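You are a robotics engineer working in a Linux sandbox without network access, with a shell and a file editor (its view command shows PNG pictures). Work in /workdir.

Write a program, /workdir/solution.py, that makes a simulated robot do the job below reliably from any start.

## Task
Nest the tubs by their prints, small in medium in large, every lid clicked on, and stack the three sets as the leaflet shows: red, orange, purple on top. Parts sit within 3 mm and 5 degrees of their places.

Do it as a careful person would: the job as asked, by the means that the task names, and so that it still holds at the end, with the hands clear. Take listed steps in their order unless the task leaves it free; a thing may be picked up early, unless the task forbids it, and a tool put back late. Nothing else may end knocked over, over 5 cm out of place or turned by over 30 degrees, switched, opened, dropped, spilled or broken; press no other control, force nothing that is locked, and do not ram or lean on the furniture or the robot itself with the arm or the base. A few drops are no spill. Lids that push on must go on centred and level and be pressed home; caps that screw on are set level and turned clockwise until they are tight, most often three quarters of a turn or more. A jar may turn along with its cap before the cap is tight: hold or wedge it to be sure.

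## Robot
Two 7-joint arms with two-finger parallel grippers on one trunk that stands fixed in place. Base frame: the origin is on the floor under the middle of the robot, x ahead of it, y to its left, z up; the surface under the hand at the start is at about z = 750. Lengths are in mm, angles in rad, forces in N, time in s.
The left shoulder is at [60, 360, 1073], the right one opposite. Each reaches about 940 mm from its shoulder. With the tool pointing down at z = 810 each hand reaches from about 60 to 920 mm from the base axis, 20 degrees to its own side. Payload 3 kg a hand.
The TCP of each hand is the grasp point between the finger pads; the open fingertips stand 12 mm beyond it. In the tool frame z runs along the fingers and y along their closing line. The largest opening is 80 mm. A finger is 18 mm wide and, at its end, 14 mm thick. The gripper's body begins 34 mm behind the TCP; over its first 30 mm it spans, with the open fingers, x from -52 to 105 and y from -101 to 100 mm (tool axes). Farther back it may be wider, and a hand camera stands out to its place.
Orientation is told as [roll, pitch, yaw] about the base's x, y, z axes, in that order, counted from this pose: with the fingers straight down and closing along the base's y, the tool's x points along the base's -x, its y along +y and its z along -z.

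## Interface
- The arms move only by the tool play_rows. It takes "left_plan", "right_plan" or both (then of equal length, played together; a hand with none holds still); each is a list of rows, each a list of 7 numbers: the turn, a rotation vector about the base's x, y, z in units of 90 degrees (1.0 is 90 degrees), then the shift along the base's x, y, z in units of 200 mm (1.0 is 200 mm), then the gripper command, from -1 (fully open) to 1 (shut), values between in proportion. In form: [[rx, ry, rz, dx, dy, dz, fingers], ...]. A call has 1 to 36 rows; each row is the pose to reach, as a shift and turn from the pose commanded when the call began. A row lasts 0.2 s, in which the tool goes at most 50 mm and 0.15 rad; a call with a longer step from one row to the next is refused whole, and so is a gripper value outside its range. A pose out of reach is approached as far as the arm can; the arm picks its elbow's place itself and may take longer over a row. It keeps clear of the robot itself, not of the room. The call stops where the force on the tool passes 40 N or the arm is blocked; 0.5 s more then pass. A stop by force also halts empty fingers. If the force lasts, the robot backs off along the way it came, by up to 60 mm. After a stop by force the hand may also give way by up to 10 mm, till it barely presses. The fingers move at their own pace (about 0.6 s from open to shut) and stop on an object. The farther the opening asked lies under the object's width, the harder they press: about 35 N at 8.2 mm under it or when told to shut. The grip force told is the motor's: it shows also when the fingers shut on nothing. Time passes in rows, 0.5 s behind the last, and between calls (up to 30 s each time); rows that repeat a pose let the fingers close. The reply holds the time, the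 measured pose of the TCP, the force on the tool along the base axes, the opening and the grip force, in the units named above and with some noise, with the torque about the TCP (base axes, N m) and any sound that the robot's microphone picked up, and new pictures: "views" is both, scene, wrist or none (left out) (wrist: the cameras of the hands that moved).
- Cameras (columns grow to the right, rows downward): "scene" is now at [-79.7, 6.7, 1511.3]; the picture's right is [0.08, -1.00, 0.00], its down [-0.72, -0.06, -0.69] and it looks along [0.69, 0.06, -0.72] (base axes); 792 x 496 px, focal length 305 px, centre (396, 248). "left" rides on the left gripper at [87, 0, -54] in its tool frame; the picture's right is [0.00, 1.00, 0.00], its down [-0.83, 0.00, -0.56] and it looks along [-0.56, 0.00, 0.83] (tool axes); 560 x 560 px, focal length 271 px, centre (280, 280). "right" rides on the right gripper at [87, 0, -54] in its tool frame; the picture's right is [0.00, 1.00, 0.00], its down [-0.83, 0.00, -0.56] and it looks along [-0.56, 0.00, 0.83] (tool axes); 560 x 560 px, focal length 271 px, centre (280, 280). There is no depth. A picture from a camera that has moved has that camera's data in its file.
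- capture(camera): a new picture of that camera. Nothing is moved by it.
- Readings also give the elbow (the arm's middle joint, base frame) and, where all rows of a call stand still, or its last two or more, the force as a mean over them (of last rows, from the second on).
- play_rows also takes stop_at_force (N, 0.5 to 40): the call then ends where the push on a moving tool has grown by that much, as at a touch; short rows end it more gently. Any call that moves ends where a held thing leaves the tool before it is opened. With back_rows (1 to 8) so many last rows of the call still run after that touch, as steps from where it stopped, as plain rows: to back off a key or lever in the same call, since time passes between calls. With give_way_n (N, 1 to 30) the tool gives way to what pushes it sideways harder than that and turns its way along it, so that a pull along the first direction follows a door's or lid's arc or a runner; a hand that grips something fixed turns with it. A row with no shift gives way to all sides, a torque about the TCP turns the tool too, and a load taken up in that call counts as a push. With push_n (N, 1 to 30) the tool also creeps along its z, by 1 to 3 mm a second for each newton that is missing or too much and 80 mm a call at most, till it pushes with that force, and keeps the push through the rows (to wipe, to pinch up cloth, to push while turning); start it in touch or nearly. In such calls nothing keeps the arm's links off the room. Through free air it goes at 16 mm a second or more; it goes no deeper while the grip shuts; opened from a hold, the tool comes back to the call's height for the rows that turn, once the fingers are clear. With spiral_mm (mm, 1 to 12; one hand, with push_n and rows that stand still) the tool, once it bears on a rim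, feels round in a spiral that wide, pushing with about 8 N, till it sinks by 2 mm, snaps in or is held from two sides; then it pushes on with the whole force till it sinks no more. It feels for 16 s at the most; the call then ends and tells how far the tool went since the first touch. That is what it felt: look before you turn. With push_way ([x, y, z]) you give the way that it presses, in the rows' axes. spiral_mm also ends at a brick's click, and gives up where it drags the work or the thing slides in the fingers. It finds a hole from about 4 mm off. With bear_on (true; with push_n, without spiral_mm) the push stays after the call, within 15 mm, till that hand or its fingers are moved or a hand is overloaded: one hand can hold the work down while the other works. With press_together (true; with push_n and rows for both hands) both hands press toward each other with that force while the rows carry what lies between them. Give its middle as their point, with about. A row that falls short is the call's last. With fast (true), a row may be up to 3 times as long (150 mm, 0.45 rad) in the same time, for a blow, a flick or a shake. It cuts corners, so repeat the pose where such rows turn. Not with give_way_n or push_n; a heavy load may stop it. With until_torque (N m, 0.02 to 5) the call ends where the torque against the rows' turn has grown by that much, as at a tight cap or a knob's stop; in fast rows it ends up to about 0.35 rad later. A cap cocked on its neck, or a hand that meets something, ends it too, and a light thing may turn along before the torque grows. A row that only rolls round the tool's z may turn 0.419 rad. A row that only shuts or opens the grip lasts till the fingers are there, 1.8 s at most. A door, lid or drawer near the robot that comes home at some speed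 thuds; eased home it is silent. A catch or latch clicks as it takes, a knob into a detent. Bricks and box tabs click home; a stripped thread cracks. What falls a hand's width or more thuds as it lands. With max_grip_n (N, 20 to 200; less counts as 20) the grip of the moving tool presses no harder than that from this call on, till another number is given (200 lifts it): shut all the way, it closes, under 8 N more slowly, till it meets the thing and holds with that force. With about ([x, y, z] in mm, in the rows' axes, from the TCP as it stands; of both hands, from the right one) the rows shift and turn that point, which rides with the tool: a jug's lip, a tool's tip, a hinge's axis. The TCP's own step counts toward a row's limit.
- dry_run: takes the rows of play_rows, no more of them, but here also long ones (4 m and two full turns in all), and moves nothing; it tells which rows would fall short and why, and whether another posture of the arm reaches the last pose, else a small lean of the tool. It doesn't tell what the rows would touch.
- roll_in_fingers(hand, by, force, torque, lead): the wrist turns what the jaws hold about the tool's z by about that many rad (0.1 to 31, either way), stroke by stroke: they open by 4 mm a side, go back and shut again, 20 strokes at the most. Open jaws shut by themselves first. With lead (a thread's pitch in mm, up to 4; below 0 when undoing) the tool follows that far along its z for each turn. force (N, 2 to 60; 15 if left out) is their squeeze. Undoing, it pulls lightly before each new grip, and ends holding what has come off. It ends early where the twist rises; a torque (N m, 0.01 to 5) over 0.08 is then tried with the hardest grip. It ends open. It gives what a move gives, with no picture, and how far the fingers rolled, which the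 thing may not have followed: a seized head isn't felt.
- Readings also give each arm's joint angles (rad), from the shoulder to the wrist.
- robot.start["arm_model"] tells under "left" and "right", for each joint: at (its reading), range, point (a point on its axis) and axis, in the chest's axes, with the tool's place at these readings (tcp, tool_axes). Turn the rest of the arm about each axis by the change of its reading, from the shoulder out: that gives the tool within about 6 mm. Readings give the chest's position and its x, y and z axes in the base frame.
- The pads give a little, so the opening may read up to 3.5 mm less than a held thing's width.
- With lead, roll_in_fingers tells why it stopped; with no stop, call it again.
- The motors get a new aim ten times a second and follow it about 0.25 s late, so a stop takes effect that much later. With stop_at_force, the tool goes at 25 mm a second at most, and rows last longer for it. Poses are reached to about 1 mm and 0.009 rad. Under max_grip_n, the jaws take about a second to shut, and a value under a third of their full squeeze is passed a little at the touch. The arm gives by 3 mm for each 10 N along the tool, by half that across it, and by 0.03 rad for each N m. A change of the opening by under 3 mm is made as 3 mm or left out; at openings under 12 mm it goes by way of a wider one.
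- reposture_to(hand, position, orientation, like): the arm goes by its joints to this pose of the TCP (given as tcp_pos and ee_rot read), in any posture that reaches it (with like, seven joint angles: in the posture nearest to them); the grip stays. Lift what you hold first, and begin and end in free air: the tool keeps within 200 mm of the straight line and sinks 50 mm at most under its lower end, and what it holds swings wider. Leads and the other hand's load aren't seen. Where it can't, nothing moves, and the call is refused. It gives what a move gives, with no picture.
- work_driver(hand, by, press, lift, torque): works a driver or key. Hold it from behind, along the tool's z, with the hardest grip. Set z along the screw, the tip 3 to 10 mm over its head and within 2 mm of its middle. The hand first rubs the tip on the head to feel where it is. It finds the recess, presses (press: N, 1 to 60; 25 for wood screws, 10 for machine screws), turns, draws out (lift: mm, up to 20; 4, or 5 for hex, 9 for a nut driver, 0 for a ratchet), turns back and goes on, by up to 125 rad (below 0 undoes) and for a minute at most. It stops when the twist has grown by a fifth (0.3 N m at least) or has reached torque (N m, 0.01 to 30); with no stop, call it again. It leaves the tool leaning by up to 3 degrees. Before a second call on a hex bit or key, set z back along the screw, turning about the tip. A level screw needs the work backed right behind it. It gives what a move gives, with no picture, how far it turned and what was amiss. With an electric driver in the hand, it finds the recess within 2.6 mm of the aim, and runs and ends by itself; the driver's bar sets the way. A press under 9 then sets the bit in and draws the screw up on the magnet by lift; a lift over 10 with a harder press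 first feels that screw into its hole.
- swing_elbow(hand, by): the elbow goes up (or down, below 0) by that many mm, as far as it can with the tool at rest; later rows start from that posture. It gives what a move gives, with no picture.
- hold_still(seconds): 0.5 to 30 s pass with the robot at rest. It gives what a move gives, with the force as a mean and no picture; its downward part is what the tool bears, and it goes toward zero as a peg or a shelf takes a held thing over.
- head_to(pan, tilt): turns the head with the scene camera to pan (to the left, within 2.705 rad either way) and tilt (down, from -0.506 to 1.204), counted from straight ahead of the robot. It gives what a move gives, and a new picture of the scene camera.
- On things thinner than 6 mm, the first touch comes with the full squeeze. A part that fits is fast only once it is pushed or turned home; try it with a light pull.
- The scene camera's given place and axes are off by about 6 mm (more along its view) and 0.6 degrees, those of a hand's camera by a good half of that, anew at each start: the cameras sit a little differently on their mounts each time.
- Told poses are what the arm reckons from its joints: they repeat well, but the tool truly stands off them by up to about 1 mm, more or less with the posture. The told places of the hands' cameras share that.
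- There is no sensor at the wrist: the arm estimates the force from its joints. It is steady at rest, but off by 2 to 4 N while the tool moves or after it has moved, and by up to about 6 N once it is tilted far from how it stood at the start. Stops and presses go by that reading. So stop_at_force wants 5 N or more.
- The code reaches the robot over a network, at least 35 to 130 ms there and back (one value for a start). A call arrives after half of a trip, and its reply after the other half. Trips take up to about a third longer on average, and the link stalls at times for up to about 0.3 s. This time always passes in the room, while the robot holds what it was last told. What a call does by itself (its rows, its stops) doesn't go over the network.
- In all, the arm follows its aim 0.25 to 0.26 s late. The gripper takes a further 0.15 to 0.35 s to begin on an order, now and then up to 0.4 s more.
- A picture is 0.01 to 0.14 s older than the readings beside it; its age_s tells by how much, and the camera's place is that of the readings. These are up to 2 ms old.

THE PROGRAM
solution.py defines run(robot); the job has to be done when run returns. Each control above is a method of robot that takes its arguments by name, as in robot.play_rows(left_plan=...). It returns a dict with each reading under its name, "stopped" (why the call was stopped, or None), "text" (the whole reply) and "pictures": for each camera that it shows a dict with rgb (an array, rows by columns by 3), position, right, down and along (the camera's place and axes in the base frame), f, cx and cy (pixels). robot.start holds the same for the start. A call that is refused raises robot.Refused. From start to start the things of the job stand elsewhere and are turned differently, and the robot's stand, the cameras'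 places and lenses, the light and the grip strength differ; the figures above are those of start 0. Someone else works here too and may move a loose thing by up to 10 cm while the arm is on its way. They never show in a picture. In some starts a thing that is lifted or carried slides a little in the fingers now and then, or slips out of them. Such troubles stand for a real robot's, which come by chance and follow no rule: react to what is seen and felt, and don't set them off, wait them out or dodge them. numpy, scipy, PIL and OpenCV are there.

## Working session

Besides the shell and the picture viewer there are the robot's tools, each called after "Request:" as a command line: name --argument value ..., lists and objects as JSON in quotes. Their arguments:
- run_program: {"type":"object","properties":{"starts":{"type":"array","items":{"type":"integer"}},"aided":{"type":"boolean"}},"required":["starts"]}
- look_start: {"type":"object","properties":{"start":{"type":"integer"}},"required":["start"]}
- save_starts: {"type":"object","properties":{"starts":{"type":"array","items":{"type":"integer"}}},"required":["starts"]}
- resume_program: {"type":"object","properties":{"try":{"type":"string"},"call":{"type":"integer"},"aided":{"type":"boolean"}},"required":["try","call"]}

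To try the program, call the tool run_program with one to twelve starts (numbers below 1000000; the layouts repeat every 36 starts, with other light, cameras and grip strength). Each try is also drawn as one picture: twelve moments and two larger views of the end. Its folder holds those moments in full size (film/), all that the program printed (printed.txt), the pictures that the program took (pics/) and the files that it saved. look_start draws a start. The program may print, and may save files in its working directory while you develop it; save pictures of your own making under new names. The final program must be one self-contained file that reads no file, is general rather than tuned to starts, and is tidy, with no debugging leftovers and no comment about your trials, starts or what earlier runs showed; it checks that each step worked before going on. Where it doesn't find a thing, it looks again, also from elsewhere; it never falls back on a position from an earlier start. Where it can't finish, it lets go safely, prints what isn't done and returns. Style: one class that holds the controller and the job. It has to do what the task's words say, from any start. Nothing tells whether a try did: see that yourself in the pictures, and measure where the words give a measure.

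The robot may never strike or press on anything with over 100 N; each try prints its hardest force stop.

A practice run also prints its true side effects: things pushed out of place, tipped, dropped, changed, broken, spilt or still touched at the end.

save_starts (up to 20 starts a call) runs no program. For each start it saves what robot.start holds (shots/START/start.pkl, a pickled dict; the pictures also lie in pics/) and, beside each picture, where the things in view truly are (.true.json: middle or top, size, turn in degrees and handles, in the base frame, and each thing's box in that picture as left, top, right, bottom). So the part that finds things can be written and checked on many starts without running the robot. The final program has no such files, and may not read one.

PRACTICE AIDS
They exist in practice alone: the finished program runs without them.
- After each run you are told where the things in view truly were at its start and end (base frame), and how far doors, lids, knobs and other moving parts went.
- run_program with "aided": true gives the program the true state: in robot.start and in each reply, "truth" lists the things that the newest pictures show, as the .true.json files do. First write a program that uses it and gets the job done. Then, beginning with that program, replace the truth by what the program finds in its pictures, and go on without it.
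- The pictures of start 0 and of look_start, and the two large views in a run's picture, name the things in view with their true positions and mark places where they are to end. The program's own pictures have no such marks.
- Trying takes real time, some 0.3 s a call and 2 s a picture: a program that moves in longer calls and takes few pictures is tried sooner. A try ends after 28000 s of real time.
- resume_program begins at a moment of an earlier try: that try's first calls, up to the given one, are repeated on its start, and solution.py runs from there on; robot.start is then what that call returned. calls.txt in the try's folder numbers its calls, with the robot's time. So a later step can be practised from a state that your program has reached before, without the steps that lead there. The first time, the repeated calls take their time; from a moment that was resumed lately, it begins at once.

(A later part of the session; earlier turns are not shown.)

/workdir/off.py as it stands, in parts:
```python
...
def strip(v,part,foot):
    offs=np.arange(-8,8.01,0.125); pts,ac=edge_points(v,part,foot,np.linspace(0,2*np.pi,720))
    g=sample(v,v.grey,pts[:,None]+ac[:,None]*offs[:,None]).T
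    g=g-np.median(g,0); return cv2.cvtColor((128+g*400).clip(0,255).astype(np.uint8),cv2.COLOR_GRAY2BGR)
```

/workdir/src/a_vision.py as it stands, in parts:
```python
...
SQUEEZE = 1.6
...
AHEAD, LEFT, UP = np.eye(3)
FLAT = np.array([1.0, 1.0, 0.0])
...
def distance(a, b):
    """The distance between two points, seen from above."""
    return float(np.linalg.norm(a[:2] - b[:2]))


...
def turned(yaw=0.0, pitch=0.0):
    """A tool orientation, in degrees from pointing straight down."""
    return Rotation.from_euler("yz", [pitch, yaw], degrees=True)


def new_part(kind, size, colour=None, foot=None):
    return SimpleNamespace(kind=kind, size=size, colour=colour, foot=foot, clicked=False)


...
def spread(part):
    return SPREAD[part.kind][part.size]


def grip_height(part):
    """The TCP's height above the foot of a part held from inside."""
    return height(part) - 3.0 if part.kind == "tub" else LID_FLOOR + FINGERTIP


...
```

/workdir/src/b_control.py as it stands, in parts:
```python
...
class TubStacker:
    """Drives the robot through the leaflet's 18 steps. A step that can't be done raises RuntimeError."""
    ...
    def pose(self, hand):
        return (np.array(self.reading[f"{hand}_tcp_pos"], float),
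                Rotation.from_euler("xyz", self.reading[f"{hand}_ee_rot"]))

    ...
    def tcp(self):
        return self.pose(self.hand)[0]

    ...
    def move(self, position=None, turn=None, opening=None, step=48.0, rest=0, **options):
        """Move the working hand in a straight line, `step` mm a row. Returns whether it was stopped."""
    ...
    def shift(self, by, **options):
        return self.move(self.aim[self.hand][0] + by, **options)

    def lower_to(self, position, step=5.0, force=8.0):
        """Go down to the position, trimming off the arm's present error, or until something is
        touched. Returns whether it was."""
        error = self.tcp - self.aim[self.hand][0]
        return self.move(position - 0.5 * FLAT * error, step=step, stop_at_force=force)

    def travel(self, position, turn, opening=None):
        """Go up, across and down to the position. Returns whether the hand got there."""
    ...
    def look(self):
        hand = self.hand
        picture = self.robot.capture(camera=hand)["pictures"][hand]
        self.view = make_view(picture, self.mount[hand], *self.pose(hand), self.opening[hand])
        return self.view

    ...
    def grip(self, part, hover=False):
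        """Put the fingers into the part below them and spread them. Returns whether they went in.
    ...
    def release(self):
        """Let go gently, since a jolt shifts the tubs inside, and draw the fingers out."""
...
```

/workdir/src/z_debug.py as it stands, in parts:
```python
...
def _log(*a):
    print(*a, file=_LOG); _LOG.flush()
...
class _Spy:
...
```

```bash
cd /workdir && cat > an33.py <<'E'
import re,glob,sys,numpy as np
from collections import Counter
N=Counter();A=Counter()
for d in sorted(glob.glob(f'runs/{sys.argv[1]}_start*')):
    c0=None;line='';k=0;out=[]
    for l in open(d+'/log.txt'):
        if l.startswith('RESULT tray'): c0=np.array([float(x) for x in re.findall(r'[\d.]+',l.split('[')[-1])])
        m=re.match(r'RESULT (\w+) z (\S+) (E?) ?(\(.*?\)) (\(.*?\)) (\(.*?\))',l)
        if not m: continue
        tag,z,e=m[1],float(m[2]),m[3]; a,b,c=map(eval,(m[4],m[5],m[6])); k+=1
        valid=a[0][2]==760
        bad=e or c[0][2]<770
        line+= ('_' if not valid else '!' if e else '?' if bad else tag.lower())
        if valid and tag!='S':
            N[tag]+=1;A[tag]+=bool(bad)
            if bad: out.append(f'   {k} {l.strip()[7:]}')
    print(d,line); print('\n'.join(out[:6]))
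print(N,A)
E
python3 an33.py 033
```

```text
runs/033_start0 hh!hffff?!?!????hhhhffffssssyyyy_________!??yyy__________?s_yyyyhh___
   3 H z 6.7 E ([592.0, 570.0, 760.0], -90.0) ([609.0, 591.0, 764.0], 5, -93.0) ([609.0, 591.0, 764.0], 5, -93.0)
   13 Y z 3.0  ([570.0, 545.0, 760.0], -112.0) ([570.0, 547.0, 760.0], 0, -112.0) ([570.0, 547.0, 760.0], 0, -112.0)
   14 Y z 3.4  ([570.0, 547.0, 760.0], -112.0) ([570.0, 548.0, 760.0], 0, -112.0) ([570.0, 548.0, 760.0], 0, -112.0)
   15 Y z 3.0  ([570.0, 548.0, 760.0], -112.0) ([570.0, 549.0, 760.0], 0, -112.0) ([570.0, 549.0, 760.0], 0, -112.0)
   16 Y z 3.0  ([570.0, 549.0, 760.0], -112.0) ([570.0, 550.0, 760.0], 0, -112.0) ([570.0, 550.0, 760.0], 0, -112.0)
runs/033_start1 hhhhffffs!ssyyyyh???????????????????????????????????????????????????????????????????????????????????????????????????????????????????????????????iittiittiittiittiittiittiittiittiittiittiittiittiittiitt
   18 H z 6.6  ([734.0, 535.0, 760.0], -51.0) ([734.0, 535.0, 760.0], 0, -51.0) ([734.0, 535.0, 760.0], 0, -51.0)
   19 H z 6.5  ([734.0, 535.0, 760.0], -51.0) ([734.0, 535.0, 760.0], 0, -51.0) ([734.0, 535.0, 760.0], 0, -51.0)
   20 H z 6.8  ([734.0, 535.0, 760.0], -51.0) ([734.0, 535.0, 760.0], 0, -51.0) ([734.0, 535.0, 760.0], 0, -51.0)
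   21 F z 6.4  ([734.0, 535.0, 760.0], -51.0) ([734.0, 535.0, 760.0], 0, -51.0) ([734.0, 535.0, 760.0], 0, -51.0)
   22 F z 6.3  ([734.0, 535.0, 760.0], -51.0) ([734.0, 535.0, 760.0], 0, -51.0) ([734.0, 535.0, 760.0], 0, -51.0)
   23 F z 6.5  ([734.0, 535.0, 760.0], -51.0) ([734.0, 535.0, 760.0], 0, -51.0) ([734.0, 535.0, 760.0], 0, -51.0)
runs/033_start11 hhhhffffs!s!yyyyhhhhffffs?ssyyyyhhhhffffssssy??yhhhhffffs?ssyyyyhhhhffffsss?yyyyhhhhffffss??yyyyhhhhffffs??!yyyyhhhhffff?!ssyyyyhhhhffffssssyyyyiit!_
   46 Y z 3.8  ([642.0, 511.0, 760.0], -53.0) ([634.0, 510.0, 760.0], 0, -58.0) ([634.0, 510.0, 760.0], 0, -58.0)
   47 Y z 3.8  ([634.0, 510.0, 760.0], -58.0) ([629.0, 510.0, 760.0], 0, -64.0) ([629.0, 510.0, 760.0], 0, -64.0)
   148 T z 12.0 E ([642.0, 519.0, 760.0], -72.0) ([608.0, 364.0, 765.0], 2, -66.0) ([608.0, 364.0, 765.0], 2, -66.0)
runs/033_start12 hhhhffffssssyyyyhhhhffff?s?s??yyhhhhfff_____________________________________????h__________________________________________!????hhhhffffssssyyyyiittiittiittiittiittiittiittiittiittiittiittiittiittiitt
   29 Y z 3.7  ([651.0, 526.0, 760.0], -92.0) ([649.0, 526.0, 760.0], 0, -93.0) ([649.0, 526.0, 760.0], 0, -93.0)
   30 Y z 4.0  ([649.0, 526.0, 760.0], -93.0) ([649.0, 523.0, 760.0], 0, -93.0) ([649.0, 523.0, 760.0], 0, -93.0)
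   77 Y z 3.9  ([635.0, 504.0, 760.0], -145.0) ([631.0, 504.0, 760.0], 0, -150.0) ([631.0, 504.0, 760.0], 0, -150.0)
   78 Y z 4.2  ([631.0, 504.0, 760.0], -150.0) ([628.0, 503.0, 760.0], 0, -153.0) ([628.0, 503.0, 760.0], 0, -153.0)
   79 Y z 4.2  ([628.0, 503.0, 760.0], -153.0) ([628.0, 503.0, 760.0], 0, -153.0) ([628.0, 503.0, 760.0], 0, -153.0)
   80 Y z 4.0  ([628.0, 503.0, 760.0], -153.0) ([628.0, 503.0, 760.0], 0, -153.0) ([628.0, 503.0, 760.0], 0, -153.0)
runs/033_start14 hhhhffff!sssyyyyhhhhffffssssyyyyh!hh?fff????yyyyhhhhfff!ssssyyyyhhhhffff!_______________________________________________________________________________________________________________________________
   34 H z 8.1 E ([692.0, 519.0, 760.0], -90.0) ([707.0, 481.0, 760.0], 0, -78.0) ([707.0, 481.0, 760.0], 0, -78.0)
   37 F z 4.0  ([692.0, 518.0, 760.0], -72.0) ([694.0, 518.0, 760.0], 0, -72.0) ([703.0, 518.0, 760.0], 0, -72.0)
   56 F z 3.9 E ([692.0, 519.0, 760.0], -72.0) ([691.0, 519.0, 760.0], 0, -72.0) ([691.0, 519.0, 760.0], 0, -72.0)
runs/033_start18 hhhhffffsss?yyyyhhhhffff_____yyyh___________yyyyhhhhf_f__ss?yyyyhhhhffffssss????????????????????????????????????????????????????????????????????iit_iit_iit_iit_iit_iit_iittiittiittiittiittiittiittiitt
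   77 Y z 0.8  ([691.0, 520.0, 760.0], -90.0) ([692.0, 511.0, 760.0], 0, -92.0) ([695.0, 513.0, 760.0], 0, -97.0)
   78 Y z 5.0  ([695.0, 513.0, 760.0], -97.0) ([695.0, 513.0, 760.0], 0, -97.0) ([695.0, 513.0, 760.0], 0, -97.0)
   79 Y z 5.4  ([695.0, 513.0, 760.0], -97.0) ([695.0, 513.0, 760.0], 0, -97.0) ([695.0, 513.0, 760.0], 0, -97.0)
   80 Y z 4.8  ([695.0, 513.0, 760.0], -97.0) ([695.0, 513.0, 760.0], 0, -97.0) ([695.0, 513.0, 760.0], 0, -97.0)
   81 H z 5.3  ([695.0, 513.0, 760.0], -97.0) ([695.0, 513.0, 760.0], 0, -97.0) ([695.0, 513.0, 760.0], 0, -97.0)
   82 H z 4.9  ([695.0, 513.0, 760.0], -97.0) ([695.0, 513.0, 760.0], 0, -97.0) ([695.0, 513.0, 760.0], 0, -97.0)
runs/033_start23 hhhhffff?!s?????????????????????????????????????????????????????????????????????????????????????????????????????????????????????????????????????i!ttiittiittiittiittiittiittiittiittiittiittiittiittiitt
   13 Y z 7.7  ([645.0, 570.0, 760.0], -103.0) ([645.0, 570.0, 760.0], 0, -103.0) ([645.0, 570.0, 760.0], 0, -103.0)
   14 Y z 7.5  ([645.0, 570.0, 760.0], -103.0) ([645.0, 570.0, 760.0], 0, -103.0) ([645.0, 570.0, 760.0], 0, -103.0)
   15 Y z 7.3  ([645.0, 570.0, 760.0], -103.0) ([645.0, 570.0, 760.0], 0, -103.0) ([645.0, 570.0, 760.0], 0, -103.0)
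   16 Y z 7.0  ([645.0, 570.0, 760.0], -103.0) ([645.0, 570.0, 760.0], 0, -103.0) ([645.0, 570.0, 760.0], 0, -103.0)
   17 H z 7.0  ([645.0, 570.0, 760.0], -103.0) ([645.0, 570.0, 760.0], 0, -103.0) ([645.0, 570.0, 760.0], 0, -103.0)
   18 H z 7.6  ([645.0, 570.0, 760.0], -103.0) ([645.0, 570.0, 760.0], 0, -103.0) ([645.0, 570.0, 760.0], 0, -103.0)
runs/033_start30 hhhhffffsss??yyyhhhhffffsss?yyyyhhhhffffssssyyyyhhhhffffsss!yyyyhhhhffffssssyyyyhhh?f______________________?yy
   13 Y z 4.2  ([696.0, 507.0, 760.0], -89.0) ([694.0, 505.0, 760.0], 0, -90.0) ([694.0, 505.0, 760.0], 0, -90.0)
   84 H z 3.7  ([693.0, 518.0, 760.0], -90.0) ([686.0, 507.0, 760.0], 0, -82.0) ([686.0, 507.0, 760.0], 0, -82.0)
runs/033_start42 hhh?ffffssssyyyyhhhhffffssssyyyyhhhhffffss?syyyyhhhhffffsss?yyyyhhhhffffssssyyyyhhhhffffssssyyyyhhhhffffssssyyyyhhhhffffsss?????hhhhffffs!s!????ii?tiittii!tiittiittiittii!tiittii!tiittiittiittiittiitt
   4 H z 3.9  ([642.0, 569.0, 760.0], -90.0) ([646.0, 573.0, 760.0], 0, -88.0) ([646.0, 573.0, 760.0], 0, -88.0)
   125 Y z 4.2  ([648.0, 555.0, 760.0], -89.0) ([650.0, 562.0, 760.0], 0, -93.0) ([650.0, 562.0, 760.0], 0, -93.0)
   126 Y z 4.0  ([650.0, 562.0, 760.0], -93.0) ([649.0, 562.0, 760.0], 0, -94.0) ([649.0, 562.0, 760.0], 0, -94.0)
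   127 Y z 4.0  ([649.0, 562.0, 760.0], -94.0) ([649.0, 561.0, 760.0], 0, -94.0) ([649.0, 561.0, 760.0], 0, -94.0)
   128 Y z 3.9  ([649.0, 561.0, 760.0], -94.0) ([649.0, 561.0, 760.0], 0, -94.0) ([649.0, 561.0, 760.0], 0, -94.0)
   141 Y z 4.2  ([639.0, 563.0, 760.0], -89.0) ([637.0, 563.0, 760.0], 0, -91.0) ([637.0, 563.0, 760.0], 0, -91.0)
runs/033_start54 hhhhffff!sss!__yhhhhffffs?!syyyyhhhhffffs!!syyyyhhhhffffssssyyyyhhhhffffssssyyyyhhhhffffssssyyyyhhhhffffssssyyyyhhhhffffssssyyyyhhhhffffssssyyyyiittiittiittiittiittiittiittiittiittiittiittiittiittiitt
   13 Y z 5.7 E ([692.0, 512.0, 760.0], -90.0) ([697.0, 522.0, 765.0], 2, -89.0) ([697.0, 522.0, 765.0], 2, -89.0)
runs/033_start6 hhhhffffs?ssyyyyhhhhffffssssyyyyhhhhf!__________________________________________________________________________________________________________________________________________________________________
   38 F z 8.3 E ([641.0, 568.0, 760.0], -90.0) ([607.0, 541.0, 762.0], 2, -126.0) ([607.0, 541.0, 762.0], 2, -126.0)
runs/033_start7 hhhhffffsss?yyyyhhhhffff!sssyyyyhhhhffffssssyyyyhhhhffffssssyyyyhhhhffffssssyyyyhhhhffffssssyyyy?h__________y____________________________s_______i__ii__ii__ii__ii__ii__ii__ii__ii__ii______ii__ii__ii__
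   97 H z 4.5  ([592.0, 517.0, 760.0], -72.0) ([598.0, 500.0, 760.0], 0, -67.0) ([598.0, 500.0, 760.0], 0, -67.0)
Counter({'H': 322, 'Y': 319, 'F': 308, 'I': 195, 'T': 164}) Counter({'Y': 114, 'H': 84, 'F': 83, 'T': 5, 'I': 1})
```

```bash
cd /workdir && cat > src/x_exp11.py <<'E'

def run(robot):
    global _SPY
    from collections import Counter
    N, E = Counter(), Counter()
    try:
        _SPY = _Spy(robot); _SPY.stackline = lambda o: None
        j = TubStacker(_SPY); j.hand = "left"
        def T(): return {t["name"]: t for t in j.reading["truth"]}
        def cap(): j.look(); j.move()
        def foot(n): t = T()[n]; return np.array([*t["centre"][:2], t["foot_top_z"][0]], float)
        c0 = foot("medium orange lid")
        def over(p): j.travel(p * FLAT + UP * 1000, turned(), 30.0); cap()
        for size, to in (("large", (320, 100)), ("medium", (320, 260))):
            for _ in range(3):
                over(c0 + [20, -60, 0])
                tub = new_part("tub", size, "orange", foot(f"{size} orange print tub"))
                if tub.foot[0] < 400: break
                j.travel(tub.foot + UP * 130, turned(), spread(tub) - 14); cap()
                tub.foot = foot(f"{size} orange print tub")
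                if j.grip(tub):
                    j.shift(UP * 120); j.travel(np.array([*to, 750 + grip_height(tub) + 3.0]), turned()); j.release(); break
        over(c0 + [0, -20, 0])
        lid = new_part("lid", "medium", "orange", foot("medium orange lid"))
        c0 = lid.foot.copy(); L0 = foot("large orange lid")
        _log("RESULT tray", c0, L0)
        j.travel(c0 + FLAT * [35, -125, 0] + UP * 50, turned(90), 40.3)
        j.lower_to(j.aim["left"][0] * FLAT + UP * 774); j.lower_to(j.aim["left"][0] * FLAT + UP * 760, step=1.4, force=5)
        herr = j.tcp[2] - 767; _log("RESULT herr", herr)
        if abs(herr) > 2: return
        j.shift(UP * 200); j.move(c0 + [0, -40, 240], turned()); cap(); j.move(c0 + UP * 150, turned(90))
        level = 755 + 17.3 + herr
        j.move(c0 + UP * 30)
        rng = np.random.default_rng(int(c0[0] + 7 * abs(herr) * 100))
        bias = np.zeros(3)
        def st(): t = T()["medium orange lid"]; return t["centre"], t["tilt"], t["yaw"]
        def rows(*ps):
            start, turn = j.aim["left"]; out = []
            for p, yaw, w in ps:
                out.append([*((turned(yaw) * turn.inv()).as_rotvec() / (np.pi / 2)), *((p - start) / 200), 1 - w / 40])
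            j.reading = _SPY.play_rows(left_plan=[[float(v) for v in r] for r in out]); j.opening["left"] = w
            j.aim["left"] = j.pose("left") if j.reading["stopped"] else (p, turned(yaw))
        def ev(tag):
            s = j.reading["stopped"] or ""
            if s or abs(j.load) > 12:
                _log("RESULT EVENT", tag, j.tcp, j.reading["left_contact_force"], s[:110], st()); E[tag] += 1; return True
            return False
        W, S = spread(lid) - 14, spread(lid) + SQUEEZE
        plan = list("HHHHHCCCCCBBBBB" * 17)
        for k, tag in enumerate(plan):
            c, tilt, lyaw = st()
            tray = (foot("large orange lid") - L0) * FLAT if "large orange lid" in T() else np.zeros(3)
            if np.linalg.norm(tray) > 40: _log("RESULT tray gone"); break
            if tilt > 1 or c[2] > 761:
                _log("RESULT lid astray", st())
                j.move(j.tcp * FLAT + UP * 800, turned(90), W); j.move(np.array([*c[:2], 800.0]) + bias)
                j.lower_to(np.array([*c[:2], 765.0]) + bias, step=1.4, force=5); j.move(opening=S, rest=2); j.shift(UP * 15, step=10)
                j.move(c0 * FLAT + tray - LEFT * 15 + UP * j.tcp[2], step=8)
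                if st()[0][2] < 768: _log("RESULT lost"); break
                j.move(j.aim["left"][0] - UP * ((st()[0][2] - 760) - 4), step=4); j.move(opening=W, rest=1); j.shift(UP * 12)
                c, tilt, lyaw = st()
                if tilt > 1 or c[2] > 761: _log("RESULT lost"); break
            p = np.array([*c[:2], 0.0]) + bias + FLAT * rng.normal(0, 0.4, 3)
            j.move(p + UP * (level + 12), turned(90), W, step=10)
            err = (j.tcp - j.aim["left"][0]) * FLAT
            h = p - 0.5 * err + UP * (level + 1.8)
            rows((h + UP * 7, 90, W), (h + UP * 4, 90, W), (h + UP * 2, 90, W), (h + UP, 90, W), (h, 90, W)); e = ev(tag + " come")
            z = j.tcp[2]; pre = st()
            if not e and tag == "C":
                rows((h, 90, S), (h + UP * 10, 90, S), (h + UP * 20, 90, S)); e = ev(tag + " both")
            elif not e:
                j.move(opening=S, rest=2); e = ev(tag + " spread")
                if not e: j.shift(UP * 20, step=10); e = ev(tag + " lift")
            N[tag] += 1
            now = st()
            ok = now[0][2] > 768 and not e
            if not ok and not e: E[tag + " missed"] += 1
            _log("RESULT", tag, "z %.1f" % (z - level), "E" * e, (c, lyaw), pre, now, (np.array(c) - c0 - tray)[:2], tray[:2])
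            if ok:
                off = j.tcp * FLAT - np.array([*now[0][:2], 0.0]); bias = 0.8 * bias + 0.2 * off.clip(-2.5, 2.5)
                nxt = plan[k + 1:k + 2]
                want = c0 * FLAT + tray - LEFT * 25 * (nxt == ["B"]) + bias + UP * (level + 1.8 + 1.6)
                yaw = 90 + np.clip((-90 - now[2] + 9) % 18 - 9, -7, 7)
                a = j.aim["left"][0]
                if distance(a, want) > 30: j.move(want * FLAT + UP * a[2], step=10)
                rows((want + UP * 15, yaw, S), (want + UP * 8, yaw, S), (want + UP * 3, yaw, S), (want, yaw, S), (want, yaw, S), (want, yaw, S), (want, yaw, W), (want + UP * 8, yaw, W))
                if ev(("B" if nxt == ["B"] else "A") + " restore"): j.move(j.tcp + UP * 12, opening=W)
                elif distance(np.array(st()[0], float), want - bias) > 4: E[("B" if nxt == ["B"] else "A") + " jumped"] += 1; _log("RESULT JUMP", want, st())
            else:
                j.move(opening=W, rest=1); j.shift(UP * 12)
    except Exception:
        traceback.print_exc(file=sys.stdout)
    print(dict(N), dict(E))
E
cat src/a_vision.py src/b_control.py src/z_debug.py src/x_exp11.py > solution.py && python3 -m py_compile solution.py
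```

```text
(no output)
```

Request:
run_program --starts '[42,54,6,11,12,14,18,23,8,7,1,30]' --aided true

```text
start 42: the program ran to its end; ended at 108 s after 68 calls; force stops 0; side effects: none; picture: runs/034_start42/film.png
truly, at the start (base frame, mm): large printed tub middle [827.0, -46.0, 784.0], turned 86.0 degrees; medium printed tub middle [720.0, 138.0, 778.0], turned -90.0 degrees; small printed tub middle [595.0, 203.0, 772.0], turned -89.0 degrees; large orange print tub middle [766.0, 561.0, 789.0], turned -90.0 degrees; medium orange print tub middle [681.0, 419.0, 783.0], turned -90.0 degrees; small orange print tub middle [535.0, 579.0, 777.0], turned -90.0 degrees; large grape print tub middle [767.0, -345.0, 789.0], turned -87.0 degrees; medium grape print tub middle [675.0, -208.0, 783.0], turned -87.0 degrees; small grape print tub middle [537.0, -375.0, 777.0], turned -87.0 degrees; large lid middle [736.0, 276.0, 755.0], turned -92.0 degrees; medium lid middle [656.0, -66.0, 755.0], turned -90.0 degrees; small lid middle [610.0, 43.0, 755.0], turned -89.0 degrees; large orange lid middle [556.0, 433.0, 760.0], turned -90.0 degrees; medium orange lid middle [642.0, 569.0, 760.0], turned -90.0 degrees; small orange lid middle [784.0, 417.0, 760.0], turned -90.0 degrees; large purple lid middle [551.0, -228.0, 760.0], turned -87.0 degrees
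truly, at the end (base frame, mm): large printed tub middle [827.0, -46.0, 784.0], turned 86.0 degrees; medium printed tub middle [720.0, 138.0, 778.0], turned -90.0 degrees; small printed tub middle [595.0, 203.0, 772.0], turned -89.0 degrees; large orange print tub middle [322.0, 100.0, 784.0], turned -86.0 degrees; medium orange print tub middle [320.0, 260.0, 778.0], turned -90.0 degrees; small orange print tub middle [509.0, 455.0, 777.0], turned 21.0 degrees; large grape print tub middle [767.0, -345.0, 789.0], turned -87.0 degrees; medium grape print tub middle [675.0, -208.0, 783.0], turned -87.0 degrees; small grape print tub middle [537.0, -375.0, 777.0], turned -87.0 degrees; large lid middle [736.0, 276.0, 755.0], turned -92.0 degrees; medium lid middle [656.0, -66.0, 755.0], turned -90.0 degrees; small lid middle [610.0, 43.0, 755.0], turned -89.0 degrees; large orange lid middle [494.0, 224.0, 755.0], turned -78.0 degrees; medium orange lid middle [642.0, 563.0, 760.0], turned -90.0 degrees; small orange lid middle [739.0, 278.0, 760.0], turned -81.0 degrees; large purple lid middle [551.0, -228.0, 760.0], turned -87.0 degrees
{'H': 4} {'A jumped': 1}

start 54: the program ran to its end; ended at 1379 s after 829 calls; force stops 0; side effects: none; picture: runs/034_start54/film.png
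truly, at the start (base frame, mm): large printed tub middle [882.0, -97.0, 784.0], turned -29.0 degrees; medium printed tub middle [777.0, 89.0, 778.0], turned -91.0 degrees; small printed tub middle [655.0, 120.0, 772.0], turned -166.0 degrees; large orange print tub middle [816.0, 511.0, 789.0], turned -90.0 degrees; medium orange print tub middle [731.0, 369.0, 783.0], turned -90.0 degrees; small orange print tub middle [585.0, 529.0, 777.0], turned -90.0 degrees; large grape print tub middle [804.0, -397.0, 789.0], turned -89.0 degrees; medium grape print tub middle [717.0, -256.0, 783.0], turned -89.0 degrees; small grape print tub middle [573.0, -417.0, 777.0], turned -89.0 degrees; large lid middle [791.0, 220.0, 755.0], turned -91.0 degrees; medium lid middle [711.0, -113.0, 755.0], turned -91.0 degrees; small lid middle [657.0, 1.0, 755.0], turned -102.0 degrees; large orange lid middle [606.0, 383.0, 760.0], turned -90.0 degrees; medium orange lid middle [692.0, 519.0, 760.0], turned -90.0 degrees; small orange lid middle [834.0, 367.0, 760.0], turned -90.0 degrees; large purple lid middle [592.0, -271.0, 760.0], turned -89.0 degrees
truly, at the end (base frame, mm): large printed tub middle [882.0, -97.0, 784.0], turned -29.0 degrees; medium printed tub middle [777.0, 89.0, 778.0], turned -91.0 degrees; small printed tub middle [655.0, 120.0, 772.0], turned -166.0 degrees; large orange print tub middle [321.0, 100.0, 784.0], turned -93.0 degrees; medium orange print tub middle [325.0, 259.0, 778.0], turned -90.0 degrees; small orange print tub middle [566.0, 479.0, 777.0], turned -92.0 degrees; large grape print tub middle [804.0, -397.0, 789.0], turned -89.0 degrees; medium grape print tub middle [717.0, -256.0, 783.0], turned -89.0 degrees; small grape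 print tub middle [573.0, -417.0, 777.0], turned -89.0 degrees; large lid middle [791.0, 220.0, 755.0], turned -91.0 degrees; medium lid middle [711.0, -113.0, 755.0], turned -91.0 degrees; small lid middle [657.0, 1.0, 755.0], turned -102.0 degrees; large orange lid middle [589.0, 324.0, 764.0], turned -84.0 degrees; medium orange lid middle [692.0, 500.0, 760.0], turned -81.0 degrees; small orange lid middle [813.0, 331.0, 760.0], turned -90.0 degrees; large purple lid middle [592.0, -271.0, 760.0], turned -89.0 degrees
{'H': 57, 'C': 55, 'B': 55} {'A jumped': 1, 'H missed': 1}

start 6: the program ran to its end; ended at 1965 s after 1239 calls; force stops 1, the hardest at 162 N; side effects: none; picture: runs/034_start6/film.png
truly, at the start (base frame, mm): large printed tub middle [827.0, -46.0, 784.0], turned 86.0 degrees; medium printed tub middle [720.0, 138.0, 778.0], turned -90.0 degrees; small printed tub middle [595.0, 203.0, 772.0], turned -89.0 degrees; large orange print tub middle [766.0, 561.0, 789.0], turned -90.0 degrees; medium orange print tub middle [681.0, 419.0, 783.0], turned -90.0 degrees; small orange print tub middle [535.0, 579.0, 777.0], turned -90.0 degrees; large grape print tub middle [767.0, -345.0, 789.0], turned -87.0 degrees; medium grape print tub middle [675.0, -207.0, 783.0], turned -87.0 degrees; small grape print tub middle [537.0, -374.0, 777.0], turned -87.0 degrees; large lid middle [736.0, 276.0, 755.0], turned -92.0 degrees; medium lid middle [656.0, -66.0, 755.0], turned -90.0 degrees; small lid middle [610.0, 43.0, 755.0], turned -89.0 degrees; large orange lid middle [556.0, 433.0, 760.0], turned -90.0 degrees; medium orange lid middle [642.0, 569.0, 760.0], turned -90.0 degrees; small orange lid middle [784.0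, 417.0, 760.0], turned -90.0 degrees; large purple lid middle [551.0, -228.0, 760.0], turned -87.0 degrees
truly, at the end (base frame, mm): large printed tub middle [827.0, -46.0, 784.0], turned 86.0 degrees; medium printed tub middle [720.0, 138.0, 778.0], turned -90.0 degrees; small printed tub middle [595.0, 203.0, 772.0], turned -89.0 degrees; large orange print tub middle [322.0, 99.0, 784.0], turned -89.0 degrees; medium orange print tub middle [319.0, 259.0, 778.0], turned -90.0 degrees; small orange print tub middle [536.0, 582.0, 777.0], turned -90.0 degrees; large grape print tub middle [767.0, -345.0, 789.0], turned -87.0 degrees; medium grape print tub middle [675.0, -207.0, 783.0], turned -87.0 degrees; small grape print tub middle [537.0, -374.0, 777.0], turned -87.0 degrees; large lid middle [736.0, 276.0, 755.0], turned -92.0 degrees; medium lid middle [656.0, -66.0, 755.0], turned -90.0 degrees; small lid middle [610.0, 43.0, 755.0], turned -89.0 degrees; large orange lid middle [557.0, 436.0, 760.0], turned -90.0 degrees; medium orange lid middle [642.0, 573.0, 760.0], turned -72.0 degrees; small orange lid middle [785.0, 420.0, 760.0], turned -90.0 degrees; large purple lid middle [551.0, -228.0, 760.0], turned -87.0 degrees
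{'H': 85, 'C': 85, 'B': 85} {'A jumped': 2, 'H spread': 1}

start 11: the program ran to its end; ended at 62 s after 42 calls; force stops 0; side effects: ne orange medium is still touched; picture: runs/034_start11/film.png
truly, at the start (base frame, mm): large printed tub middle [815.0, -57.0, 784.0], turned 70.0 degrees; medium printed tub middle [720.0, 88.0, 778.0], turned -90.0 degrees; small printed tub middle [583.0, 181.0, 772.0], turned 74.0 degrees; large orange print tub middle [766.0, 511.0, 789.0], turned -90.0 degrees; medium orange print tub middle [681.0, 369.0, 783.0], turned -90.0 degrees; small orange print tub middle [535.0, 529.0, 777.0], turned -90.0 degrees; large grape print tub middle [740.0, -404.0, 789.0], turned -94.0 degrees; medium grape print tub middle [664.0, -257.0, 783.0], turned -94.0 degrees; small grape print tub middle [508.0, -407.0, 777.0], turned -94.0 degrees; large lid middle [713.0, 225.0, 755.0], turned -87.0 degrees; medium lid middle [656.0, -116.0, 755.0], turned -90.0 degrees; small lid middle [629.0, -8.0, 755.0], turned -90.0 degrees; large orange lid middle [556.0, 383.0, 760.0], turned -90.0 degrees; medium orange lid middle [642.0, 519.0, 760.0], turned -90.0 degrees; small orange lid middle [784.0, 367.0, 760.0], turned -90.0 degrees; large purple lid middle [539.0, -262.0, 760.0], turned -94.0 degrees
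truly, at the end (base frame, mm): large printed tub middle [815.0, -57.0, 784.0], turned 70.0 degrees; medium printed tub middle [720.0, 88.0, 778.0], turned -90.0 degrees; small printed tub middle [583.0, 181.0, 772.0], turned 74.0 degrees; large orange print tub middle [319.0, 100.0, 784.0], turned -90.0 degrees; medium orange print tub middle [677.0, 397.0, 783.0], turned -89.0 degrees; small orange print tub middle [535.0, 529.0, 777.0], turned -90.0 degrees; large grape print tub middle [740.0, -404.0, 789.0], turned -94.0 degrees; medium grape print tub middle [664.0, -257.0, 783.0], turned -94.0 degrees; small grape print tub middle [508.0, -407.0, 777.0], turned -94.0 degrees; large lid middle [713.0, 225.0, 755.0], turned -87.0 degrees; medium lid middle [656.0, -116.0, 755.0], turned -90.0 degrees; small lid middle [629.0, -8.0, 755.0], turned -90.0 degrees; large orange lid middle [556.0, 383.0, 760.0], turned -90.0 degrees; medium orange lid middle [642.0, 519.0, 760.0], turned -90.0 degrees; small orange lid middle [784.0, 367.0, 760.0], turned -90.0 degrees; large purple lid middle [539.0, -262.0, 760.0], turned -94.0 degrees

start 12: the program ran to its end; ended at 82 s after 53 calls; force stops 1, the hardest at 109 N; side effects: none; picture: runs/034_start12/film.png
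truly, at the start (base frame, mm): large printed tub middle [862.0, -45.0, 784.0], turned -89.0 degrees; medium printed tub middle [720.0, 88.0, 778.0], turned -90.0 degrees; small printed tub middle [593.0, 209.0, 772.0], turned 11.0 degrees; large orange print tub middle [766.0, 511.0, 789.0], turned -90.0 degrees; medium orange print tub middle [681.0, 369.0, 783.0], turned -90.0 degrees; small orange print tub middle [535.0, 529.0, 777.0], turned -90.0 degrees; large grape print tub middle [759.0, -389.0, 789.0], turned -89.0 degrees; medium grape print tub middle [673.0, -248.0, 783.0], turned -89.0 degrees; small grape print tub middle [529.0, -410.0, 777.0], turned -89.0 degrees; large lid middle [725.0, 228.0, 755.0], turned -90.0 degrees; medium lid middle [656.0, -116.0, 755.0], turned -90.0 degrees; small lid middle [614.0, 13.0, 755.0], turned -96.0 degrees; large orange lid middle [556.0, 383.0, 760.0], turned -90.0 degrees; medium orange lid middle [642.0, 519.0, 760.0], turned -90.0 degrees; small orange lid middle [784.0, 367.0, 760.0], turned -90.0 degrees; large purple lid middle [548.0, -263.0, 760.0], turned -89.0 degrees
truly, at the end (base frame, mm): large printed tub middle [862.0, -45.0, 784.0], turned -89.0 degrees; medium printed tub middle [720.0, 88.0, 778.0], turned -90.0 degrees; small printed tub middle [593.0, 209.0, 772.0], turned 11.0 degrees; large orange print tub middle [319.0, 99.0, 784.0], turned -90.0 degrees; medium orange print tub middle [320.0, 260.0, 778.0], turned -90.0 degrees; small orange print tub middle [673.0, 343.0, 790.0], turned 93.0 degrees; large grape print tub middle [759.0, -389.0, 789.0], turned -89.0 degrees; medium grape print tub middle [673.0, -248.0, 783.0], turned -89.0 degrees; small grape print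 tub middle [529.0, -410.0, 777.0], turned -89.0 degrees; large lid middle [725.0, 228.0, 755.0], turned -90.0 degrees; medium lid middle [656.0, -116.0, 755.0], turned -90.0 degrees; small lid middle [614.0, 13.0, 755.0], turned -96.0 degrees; large orange lid middle [474.0, 221.0, 755.0], turned -94.0 degrees; medium orange lid middle [637.0, 512.0, 760.0], turned -91.0 degrees; small orange lid middle [713.0, 241.0, 763.0], turned -91.0 degrees; large purple lid middle [548.0, -263.0, 760.0], turned -89.0 degrees
{'H': 1} {'H spread': 1}

start 14: the program ran to its end; ended at 544 s after 344 calls; force stops 0; side effects: none; picture: runs/034_start14/film.png
truly, at the start (base frame, mm): large printed tub middle [878.0, -81.0, 784.0], turned 81.0 degrees; medium printed tub middle [770.0, 88.0, 778.0], turned -90.0 degrees; small printed tub middle [629.0, 172.0, 772.0], turned 61.0 degrees; large orange print tub middle [816.0, 511.0, 789.0], turned -90.0 degrees; medium orange print tub middle [731.0, 369.0, 783.0], turned -90.0 degrees; small orange print tub middle [585.0, 529.0, 777.0], turned -90.0 degrees; large grape print tub middle [816.0, -401.0, 789.0], turned -90.0 degrees; medium grape print tub middle [731.0, -259.0, 783.0], turned -90.0 degrees; small grape print tub middle [585.0, -419.0, 777.0], turned -90.0 degrees; large lid middle [763.0, 230.0, 755.0], turned -90.0 degrees; medium lid middle [706.0, -116.0, 755.0], turned -90.0 degrees; small lid middle [679.0, -8.0, 755.0], turned -90.0 degrees; large orange lid middle [606.0, 383.0, 760.0], turned -90.0 degrees; medium orange lid middle [692.0, 519.0, 760.0], turned -90.0 degrees; small orange lid middle [834.0, 367.0, 760.0], turned -90.0 degrees; large purple lid middle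 [606.0, -273.0, 760.0], turned -90.0 degrees
truly, at the end (base frame, mm): large printed tub middle [878.0, -81.0, 784.0], turned 81.0 degrees; medium printed tub middle [770.0, 88.0, 778.0], turned -90.0 degrees; small printed tub middle [629.0, 172.0, 772.0], turned 61.0 degrees; large orange print tub middle [319.0, 100.0, 784.0], turned -90.0 degrees; medium orange print tub middle [319.0, 259.0, 778.0], turned -90.0 degrees; small orange print tub middle [564.0, 478.0, 780.0], turned -79.0 degrees; large grape print tub middle [816.0, -401.0, 789.0], turned -90.0 degrees; medium grape print tub middle [731.0, -259.0, 783.0], turned -90.0 degrees; small grape print tub middle [585.0, -419.0, 777.0], turned -90.0 degrees; large lid middle [761.0, 228.0, 755.0], turned -90.0 degrees; medium lid middle [706.0, -116.0, 755.0], turned -90.0 degrees; small lid middle [679.0, -8.0, 755.0], turned -90.0 degrees; large orange lid middle [571.0, 314.0, 775.0], turned -85.0 degrees; medium orange lid middle [684.0, 503.0, 762.0], turned -86.0 degrees; small orange lid middle [810.0, 334.0, 768.0], turned -83.0 degrees; large purple lid middle [606.0, -273.0, 760.0], turned -90.0 degrees
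{'H': 23, 'C': 20, 'B': 20} {'H missed': 1}

start 18: the program ran to its end; ended at 526 s after 333 calls; force stops 0; side effects: none; picture: runs/034_start18/film.png
truly, at the start (base frame, mm): large printed tub middle [882.0, -97.0, 784.0], turned -29.0 degrees; medium printed tub middle [777.0, 89.0, 778.0], turned -91.0 degrees; small printed tub middle [655.0, 120.0, 772.0], turned -166.0 degrees; large orange print tub middle [816.0, 511.0, 789.0], turned -90.0 degrees; medium orange print tub middle [731.0, 369.0, 783.0], turned -90.0 degrees; small orange print tub middle [585.0, 529.0, 777.0], turned -90.0 degrees; large grape print tub middle [804.0, -397.0, 789.0], turned -89.0 degrees; medium grape print tub middle [717.0, -256.0, 783.0], turned -89.0 degrees; small grape print tub middle [573.0, -418.0, 777.0], turned -89.0 degrees; large lid middle [791.0, 219.0, 755.0], turned -91.0 degrees; medium lid middle [711.0, -113.0, 755.0], turned -91.0 degrees; small lid middle [657.0, 1.0, 755.0], turned -102.0 degrees; large orange lid middle [606.0, 383.0, 760.0], turned -90.0 degrees; medium orange lid middle [692.0, 519.0, 760.0], turned -90.0 degrees; small orange lid middle [834.0, 367.0, 760.0], turned -90.0 degrees; large purple lid middle [592.0, -271.0, 760.0], turned -89.0 degrees
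truly, at the end (base frame, mm): large printed tub middle [882.0, -97.0, 784.0], turned -29.0 degrees; medium printed tub middle [777.0, 89.0, 778.0], turned -91.0 degrees; small printed tub middle [655.0, 120.0, 772.0], turned -166.0 degrees; large orange print tub middle [319.0, 101.0, 784.0], turned -90.0 degrees; medium orange print tub middle [385.0, 250.0, 28.0], turned -121.0 degrees; small orange print tub middle [579.0, 438.0, 777.0], turned -69.0 degrees; large grape print tub middle [804.0, -397.0, 789.0], turned -89.0 degrees; medium grape print tub middle [717.0, -256.0, 783.0], turned -89.0 degrees; small grape print tub middle [573.0, -418.0, 777.0], turned -89.0 degrees; large lid middle [791.0, 219.0, 755.0], turned -91.0 degrees; medium lid middle [711.0, -113.0, 755.0], turned -91.0 degrees; small lid middle [657.0, 1.0, 755.0], turned -102.0 degrees; large orange lid middle [540.0, 147.0, 755.0], turned -72.0 degrees; medium orange lid middle [691.0, 511.0, 760.0], turned -90.0 degrees; small orange lid middle [794.0, 259.0, 765.0], turned -98.0 degrees; large purple lid middle [592.0, -271.0, 760.0], turned -89.0 degrees
{'H': 21, 'C': 20, 'B': 20} {'A jumped': 1}

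start 23: the program ran to its end; ended at 1929 s after 1242 calls; force stops 1, the hardest at 52 N; side effects: none; picture: runs/034_start23/film.png
truly, at the start (base frame, mm): large printed tub middle [890.0, -17.0, 784.0], turned 25.0 degrees; medium printed tub middle [731.0, 140.0, 778.0], turned -90.0 degrees; small printed tub middle [594.0, 222.0, 772.0], turned -87.0 degrees; large orange print tub middle [766.0, 561.0, 789.0], turned -90.0 degrees; medium orange print tub middle [681.0, 419.0, 783.0], turned -90.0 degrees; small orange print tub middle [535.0, 579.0, 777.0], turned -90.0 degrees; large grape print tub middle [766.0, -351.0, 789.0], turned -90.0 degrees; medium grape print tub middle [681.0, -209.0, 783.0], turned -90.0 degrees; small grape print tub middle [535.0, -369.0, 777.0], turned -90.0 degrees; large lid middle [740.0, 278.0, 755.0], turned -89.0 degrees; medium lid middle [667.0, -64.0, 755.0], turned -90.0 degrees; small lid middle [615.0, 62.0, 755.0], turned -87.0 degrees; large orange lid middle [556.0, 433.0, 760.0], turned -90.0 degrees; medium orange lid middle [642.0, 569.0, 760.0], turned -90.0 degrees; small orange lid middle [784.0, 417.0, 760.0], turned -90.0 degrees; large purple lid middle [556.0, -223.0, 760.0], turned -90.0 degrees
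truly, at the end (base frame, mm): large printed tub middle [890.0, -17.0, 784.0], turned 25.0 degrees; medium printed tub middle [731.0, 140.0, 778.0], turned -90.0 degrees; small printed tub middle [594.0, 222.0, 772.0], turned -87.0 degrees; large orange print tub middle [319.0, 100.0, 784.0], turned -93.0 degrees; medium orange print tub middle [321.0, 260.0, 778.0], turned -92.0 degrees; small orange print tub middle [535.0, 579.0, 777.0], turned -90.0 degrees; large grape print tub middle [766.0, -351.0, 789.0], turned -90.0 degrees; medium grape print tub middle [681.0, -209.0, 783.0], turned -90.0 degrees; small grape print tub middle [535.0, -369.0, 777.0], turned -90.0 degrees; large lid middle [740.0, 278.0, 755.0], turned -89.0 degrees; medium lid middle [667.0, -64.0, 755.0], turned -90.0 degrees; small lid middle [615.0, 62.0, 755.0], turned -87.0 degrees; large orange lid middle [556.0, 433.0, 760.0], turned -90.0 degrees; medium orange lid middle [642.0, 569.0, 760.0], turned -90.0 degrees; small orange lid middle [784.0, 417.0, 760.0], turned -90.0 degrees; large purple lid middle [556.0, -223.0, 760.0], turned -90.0 degrees
{'H': 85, 'C': 85, 'B': 85} {'C missed': 1, 'C both': 1}

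start 8: the program ran to its end; ended at 760 s after 474 calls; force stops 1, the hardest at 146 N; side effects: none; picture: runs/034_start8/film.png
truly, at the start (base frame, mm): large printed tub middle [862.0, -13.0, 784.0], turned 90.0 degrees; medium printed tub middle [681.0, 133.0, 778.0], turned -89.0 degrees; small printed tub middle [551.0, 216.0, 772.0], turned 90.0 degrees; large orange print tub middle [716.0, 561.0, 789.0], turned -90.0 degrees; medium orange print tub middle [631.0, 419.0, 783.0], turned -90.0 degrees; small orange print tub middle [485.0, 579.0, 777.0], turned -90.0 degrees; large grape print tub middle [687.0, -356.0, 789.0], turned -88.0 degrees; medium grape print tub middle [598.0, -216.0, 783.0], turned -88.0 degrees; small grape print tub middle [457.0, -381.0, 777.0], turned -88.0 degrees; large lid middle [709.0, 276.0, 755.0], turned -86.0 degrees; medium lid middle [622.0, -72.0, 755.0], turned -89.0 degrees; small lid middle [569.0, 81.0, 755.0], turned -103.0 degrees; large orange lid middle [506.0, 433.0, 760.0], turned -90.0 degrees; medium orange lid middle [592.0, 569.0, 760.0], turned -90.0 degrees; small orange lid middle [734.0, 417.0, 760.0], turned -90.0 degrees; large purple lid middle [473.0, -234.0, 760.0], turned -88.0 degrees
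truly, at the end (base frame, mm): large printed tub middle [862.0, -13.0, 784.0], turned 90.0 degrees; medium printed tub middle [681.0, 133.0, 778.0], turned -89.0 degrees; small printed tub middle [551.0, 216.0, 772.0], turned 90.0 degrees; large orange print tub middle [320.0, 101.0, 784.0], turned -90.0 degrees; medium orange print tub middle [319.0, 262.0, 778.0], turned -90.0 degrees; small orange print tub middle [429.0, 480.0, 787.0], turned -63.0 degrees; large grape print tub middle [687.0, -356.0, 789.0], turned -88.0 degrees; medium grape print tub middle [598.0, -216.0, 783.0], turned -88.0 degrees; small grape print tub middle [457.0, -381.0, 777.0], turned -88.0 degrees; large lid middle [706.0, 273.0, 755.0], turned -87.0 degrees; medium lid middle [622.0, -72.0, 755.0], turned -89.0 degrees; small lid middle [569.0, 81.0, 755.0], turned -103.0 degrees; large orange lid middle [466.0, 349.0, 775.0], turned -87.0 degrees; medium orange lid middle [583.0, 548.0, 762.0], turned -81.0 degrees; small orange lid middle [701.0, 350.0, 774.0], turned -86.0 degrees; large purple lid middle [473.0, -234.0, 760.0], turned -88.0 degrees
{'H': 31, 'C': 30, 'B': 30} {'H lift': 1}

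start 7: the program ran to its end; ended at 746 s after 478 calls; force stops 1, the hardest at 196 N; side effects: none; picture: runs/034_start7/film.png
truly, at the start (base frame, mm): large printed tub middle [808.0, -94.0, 784.0], turned 22.0 degrees; medium printed tub middle [686.0, 82.0, 778.0], turned -87.0 degrees; small printed tub middle [545.0, 172.0, 772.0], turned -86.0 degrees; large orange print tub middle [716.0, 511.0, 789.0], turned -90.0 degrees; medium orange print tub middle [631.0, 369.0, 783.0], turned -90.0 degrees; small orange print tub middle [485.0, 529.0, 777.0], turned -90.0 degrees; large grape print tub middle [687.0, -403.0, 789.0], turned -90.0 degrees; medium grape print tub middle [601.0, -261.0, 783.0], turned -90.0 degrees; small grape print tub middle [456.0, -421.0, 777.0], turned -90.0 degrees; large lid middle [685.0, 217.0, 755.0], turned -93.0 degrees; medium lid middle [633.0, -125.0, 755.0], turned -87.0 degrees; small lid middle [570.0, 14.0, 755.0], turned -86.0 degrees; large orange lid middle [506.0, 383.0, 760.0], turned -90.0 degrees; medium orange lid middle [592.0, 519.0, 760.0], turned -90.0 degrees; small orange lid middle [734.0, 367.0, 760.0], turned -90.0 degrees; large purple lid middle [476.0, -275.0, 760.0], turned -90.0 degrees
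truly, at the end (base frame, mm): large printed tub middle [808.0, -94.0, 784.0], turned 22.0 degrees; medium printed tub middle [686.0, 82.0, 778.0], turned -87.0 degrees; small printed tub middle [545.0, 172.0, 772.0], turned -86.0 degrees; large orange print tub middle [320.0, 99.0, 784.0], turned -89.0 degrees; medium orange print tub middle [321.0, 260.0, 778.0], turned -90.0 degrees; small orange print tub middle [446.0, 466.0, 781.0], turned -77.0 degrees; large grape print tub middle [687.0, -403.0, 789.0], turned -90.0 degrees; medium grape print tub middle [601.0, -261.0, 783.0], turned -90.0 degrees; small grape print tub middle [456.0, -421.0, 777.0], turned -90.0 degrees; large lid middle [685.0, 217.0, 755.0], turned -93.0 degrees; medium lid middle [633.0, -125.0, 755.0], turned -87.0 degrees; small lid middle [570.0, 14.0, 755.0], turned -86.0 degrees; large orange lid middle [470.0, 294.0, 765.0], turned -87.0 degrees; medium orange lid middle [596.0, 507.0, 760.0], turned -83.0 degrees; small orange lid middle [712.0, 310.0, 765.0], turned -84.0 degrees; large purple lid middle [476.0, -275.0, 760.0], turned -90.0 degrees
{'H': 32, 'C': 30, 'B': 30} {'H spread': 1}

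start 1: the program ran to its end; ended at 111 s after 73 calls; force stops 1, the hardest at 108 N; side effects: none; picture: runs/034_start1/film.png
truly, at the start (base frame, mm): large printed tub middle [856.0, -41.0, 784.0], turned -76.0 degrees; medium printed tub middle [770.0, 138.0, 778.0], turned -90.0 degrees; small printed tub middle [630.0, 255.0, 772.0], turned 2.0 degrees; large orange print tub middle [816.0, 561.0, 789.0], turned -90.0 degrees; medium orange print tub middle [731.0, 419.0, 783.0], turned -90.0 degrees; small orange print tub middle [585.0, 579.0, 777.0], turned -90.0 degrees; large grape print tub middle [799.0, -347.0, 789.0], turned -92.0 degrees; medium grape print tub middle [719.0, -202.0, 783.0], turned -92.0 degrees; small grape print tub middle [567.0, -357.0, 777.0], turned -92.0 degrees; large lid middle [774.0, 268.0, 755.0], turned -90.0 degrees; medium lid middle [706.0, -66.0, 755.0], turned -90.0 degrees; small lid middle [663.0, 47.0, 755.0], turned -87.0 degrees; large orange lid middle [606.0, 433.0, 760.0], turned -90.0 degrees; medium orange lid middle [692.0, 569.0, 760.0], turned -90.0 degrees; small orange lid middle [834.0, 417.0, 760.0], turned -90.0 degrees; large purple lid middle [593.0, -212.0, 760.0], turned -92.0 degrees
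truly, at the end (base frame, mm): large printed tub middle [856.0, -41.0, 784.0], turned -76.0 degrees; medium printed tub middle [770.0, 138.0, 778.0], turned -90.0 degrees; small printed tub middle [631.0, 254.0, 772.0], turned 4.0 degrees; large orange print tub middle [318.0, 100.0, 784.0], turned -86.0 degrees; medium orange print tub middle [319.0, 259.0, 778.0], turned -90.0 degrees; small orange print tub middle [443.0, 319.0, 772.0], turned -99.0 degrees; large grape print tub middle [799.0, -347.0, 789.0], turned -92.0 degrees; medium grape print tub middle [719.0, -202.0, 783.0], turned -92.0 degrees; small grape print tub middle [567.0, -357.0, 777.0], turned -92.0 degrees; large lid middle [773.0, 266.0, 755.0], turned -89.0 degrees; medium lid middle [706.0, -66.0, 755.0], turned -90.0 degrees; small lid middle [663.0, 47.0, 755.0], turned -87.0 degrees; large orange lid middle [491.0, 192.0, 755.0], turned -80.0 degrees; medium orange lid middle [697.0, 553.0, 760.0], turned -77.0 degrees; small orange lid middle [763.0, 259.0, 760.0], turned -83.0 degrees; large purple lid middle [593.0, -212.0, 760.0], turned -92.0 degrees
{'H': 5} {'H spread': 1}

start 30: the program ran to its end; ended at 875 s after 569 calls; force stops 1, the hardest at 108 N; side effects: none; picture: runs/034_start30/film.png
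truly, at the start (base frame, mm): large printed tub middle [905.0, -81.0, 784.0], turned -171.0 degrees; medium printed tub middle [770.0, 88.0, 778.0], turned -90.0 degrees; small printed tub middle [631.0, 231.0, 772.0], turned 172.0 degrees; large orange print tub middle [816.0, 511.0, 789.0], turned -90.0 degrees; medium orange print tub middle [731.0, 369.0, 783.0], turned -90.0 degrees; small orange print tub middle [585.0, 529.0, 777.0], turned -90.0 degrees; large grape print tub middle [811.0, -392.0, 789.0], turned -91.0 degrees; medium grape print tub middle [730.0, -248.0, 783.0], turned -91.0 degrees; small grape print tub middle [580.0, -404.0, 777.0], turned -91.0 degrees; large lid middle [773.0, 227.0, 755.0], turned -87.0 degrees; medium lid middle [706.0, -116.0, 755.0], turned -90.0 degrees; small lid middle [655.0, 33.0, 755.0], turned -92.0 degrees; large orange lid middle [606.0, 383.0, 760.0], turned -90.0 degrees; medium orange lid middle [692.0, 519.0, 760.0], turned -90.0 degrees; small orange lid middle [834.0, 367.0, 760.0], turned -90.0 degrees; large purple lid middle [604.0, -259.0, 760.0], turned -91.0 degrees
truly, at the end (base frame, mm): large printed tub middle [905.0, -81.0, 784.0], turned -171.0 degrees; medium printed tub middle [770.0, 88.0, 778.0], turned -90.0 degrees; small printed tub middle [631.0, 231.0, 772.0], turned 172.0 degrees; large orange print tub middle [316.0, 100.0, 784.0], turned -96.0 degrees; medium orange print tub middle [320.0, 261.0, 778.0], turned -90.0 degrees; small orange print tub middle [560.0, 494.0, 777.0], turned -64.0 degrees; large grape print tub middle [811.0, -392.0, 789.0], turned -91.0 degrees; medium grape print tub middle [730.0, -248.0, 783.0], turned -91.0 degrees; small grape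 print tub middle [580.0, -404.0, 777.0], turned -91.0 degrees; large lid middle [773.0, 227.0, 755.0], turned -87.0 degrees; medium lid middle [706.0, -116.0, 755.0], turned -90.0 degrees; small lid middle [655.0, 33.0, 755.0], turned -92.0 degrees; large orange lid middle [584.0, 397.0, 760.0], turned -93.0 degrees; medium orange lid middle [670.0, 521.0, 763.0], turned -90.0 degrees; small orange lid middle [819.0, 349.0, 760.0], turned -91.0 degrees; large purple lid middle [604.0, -259.0, 760.0], turned -91.0 degrees
{'H': 25, 'C': 25, 'B': 25} {'H spread': 1}
```

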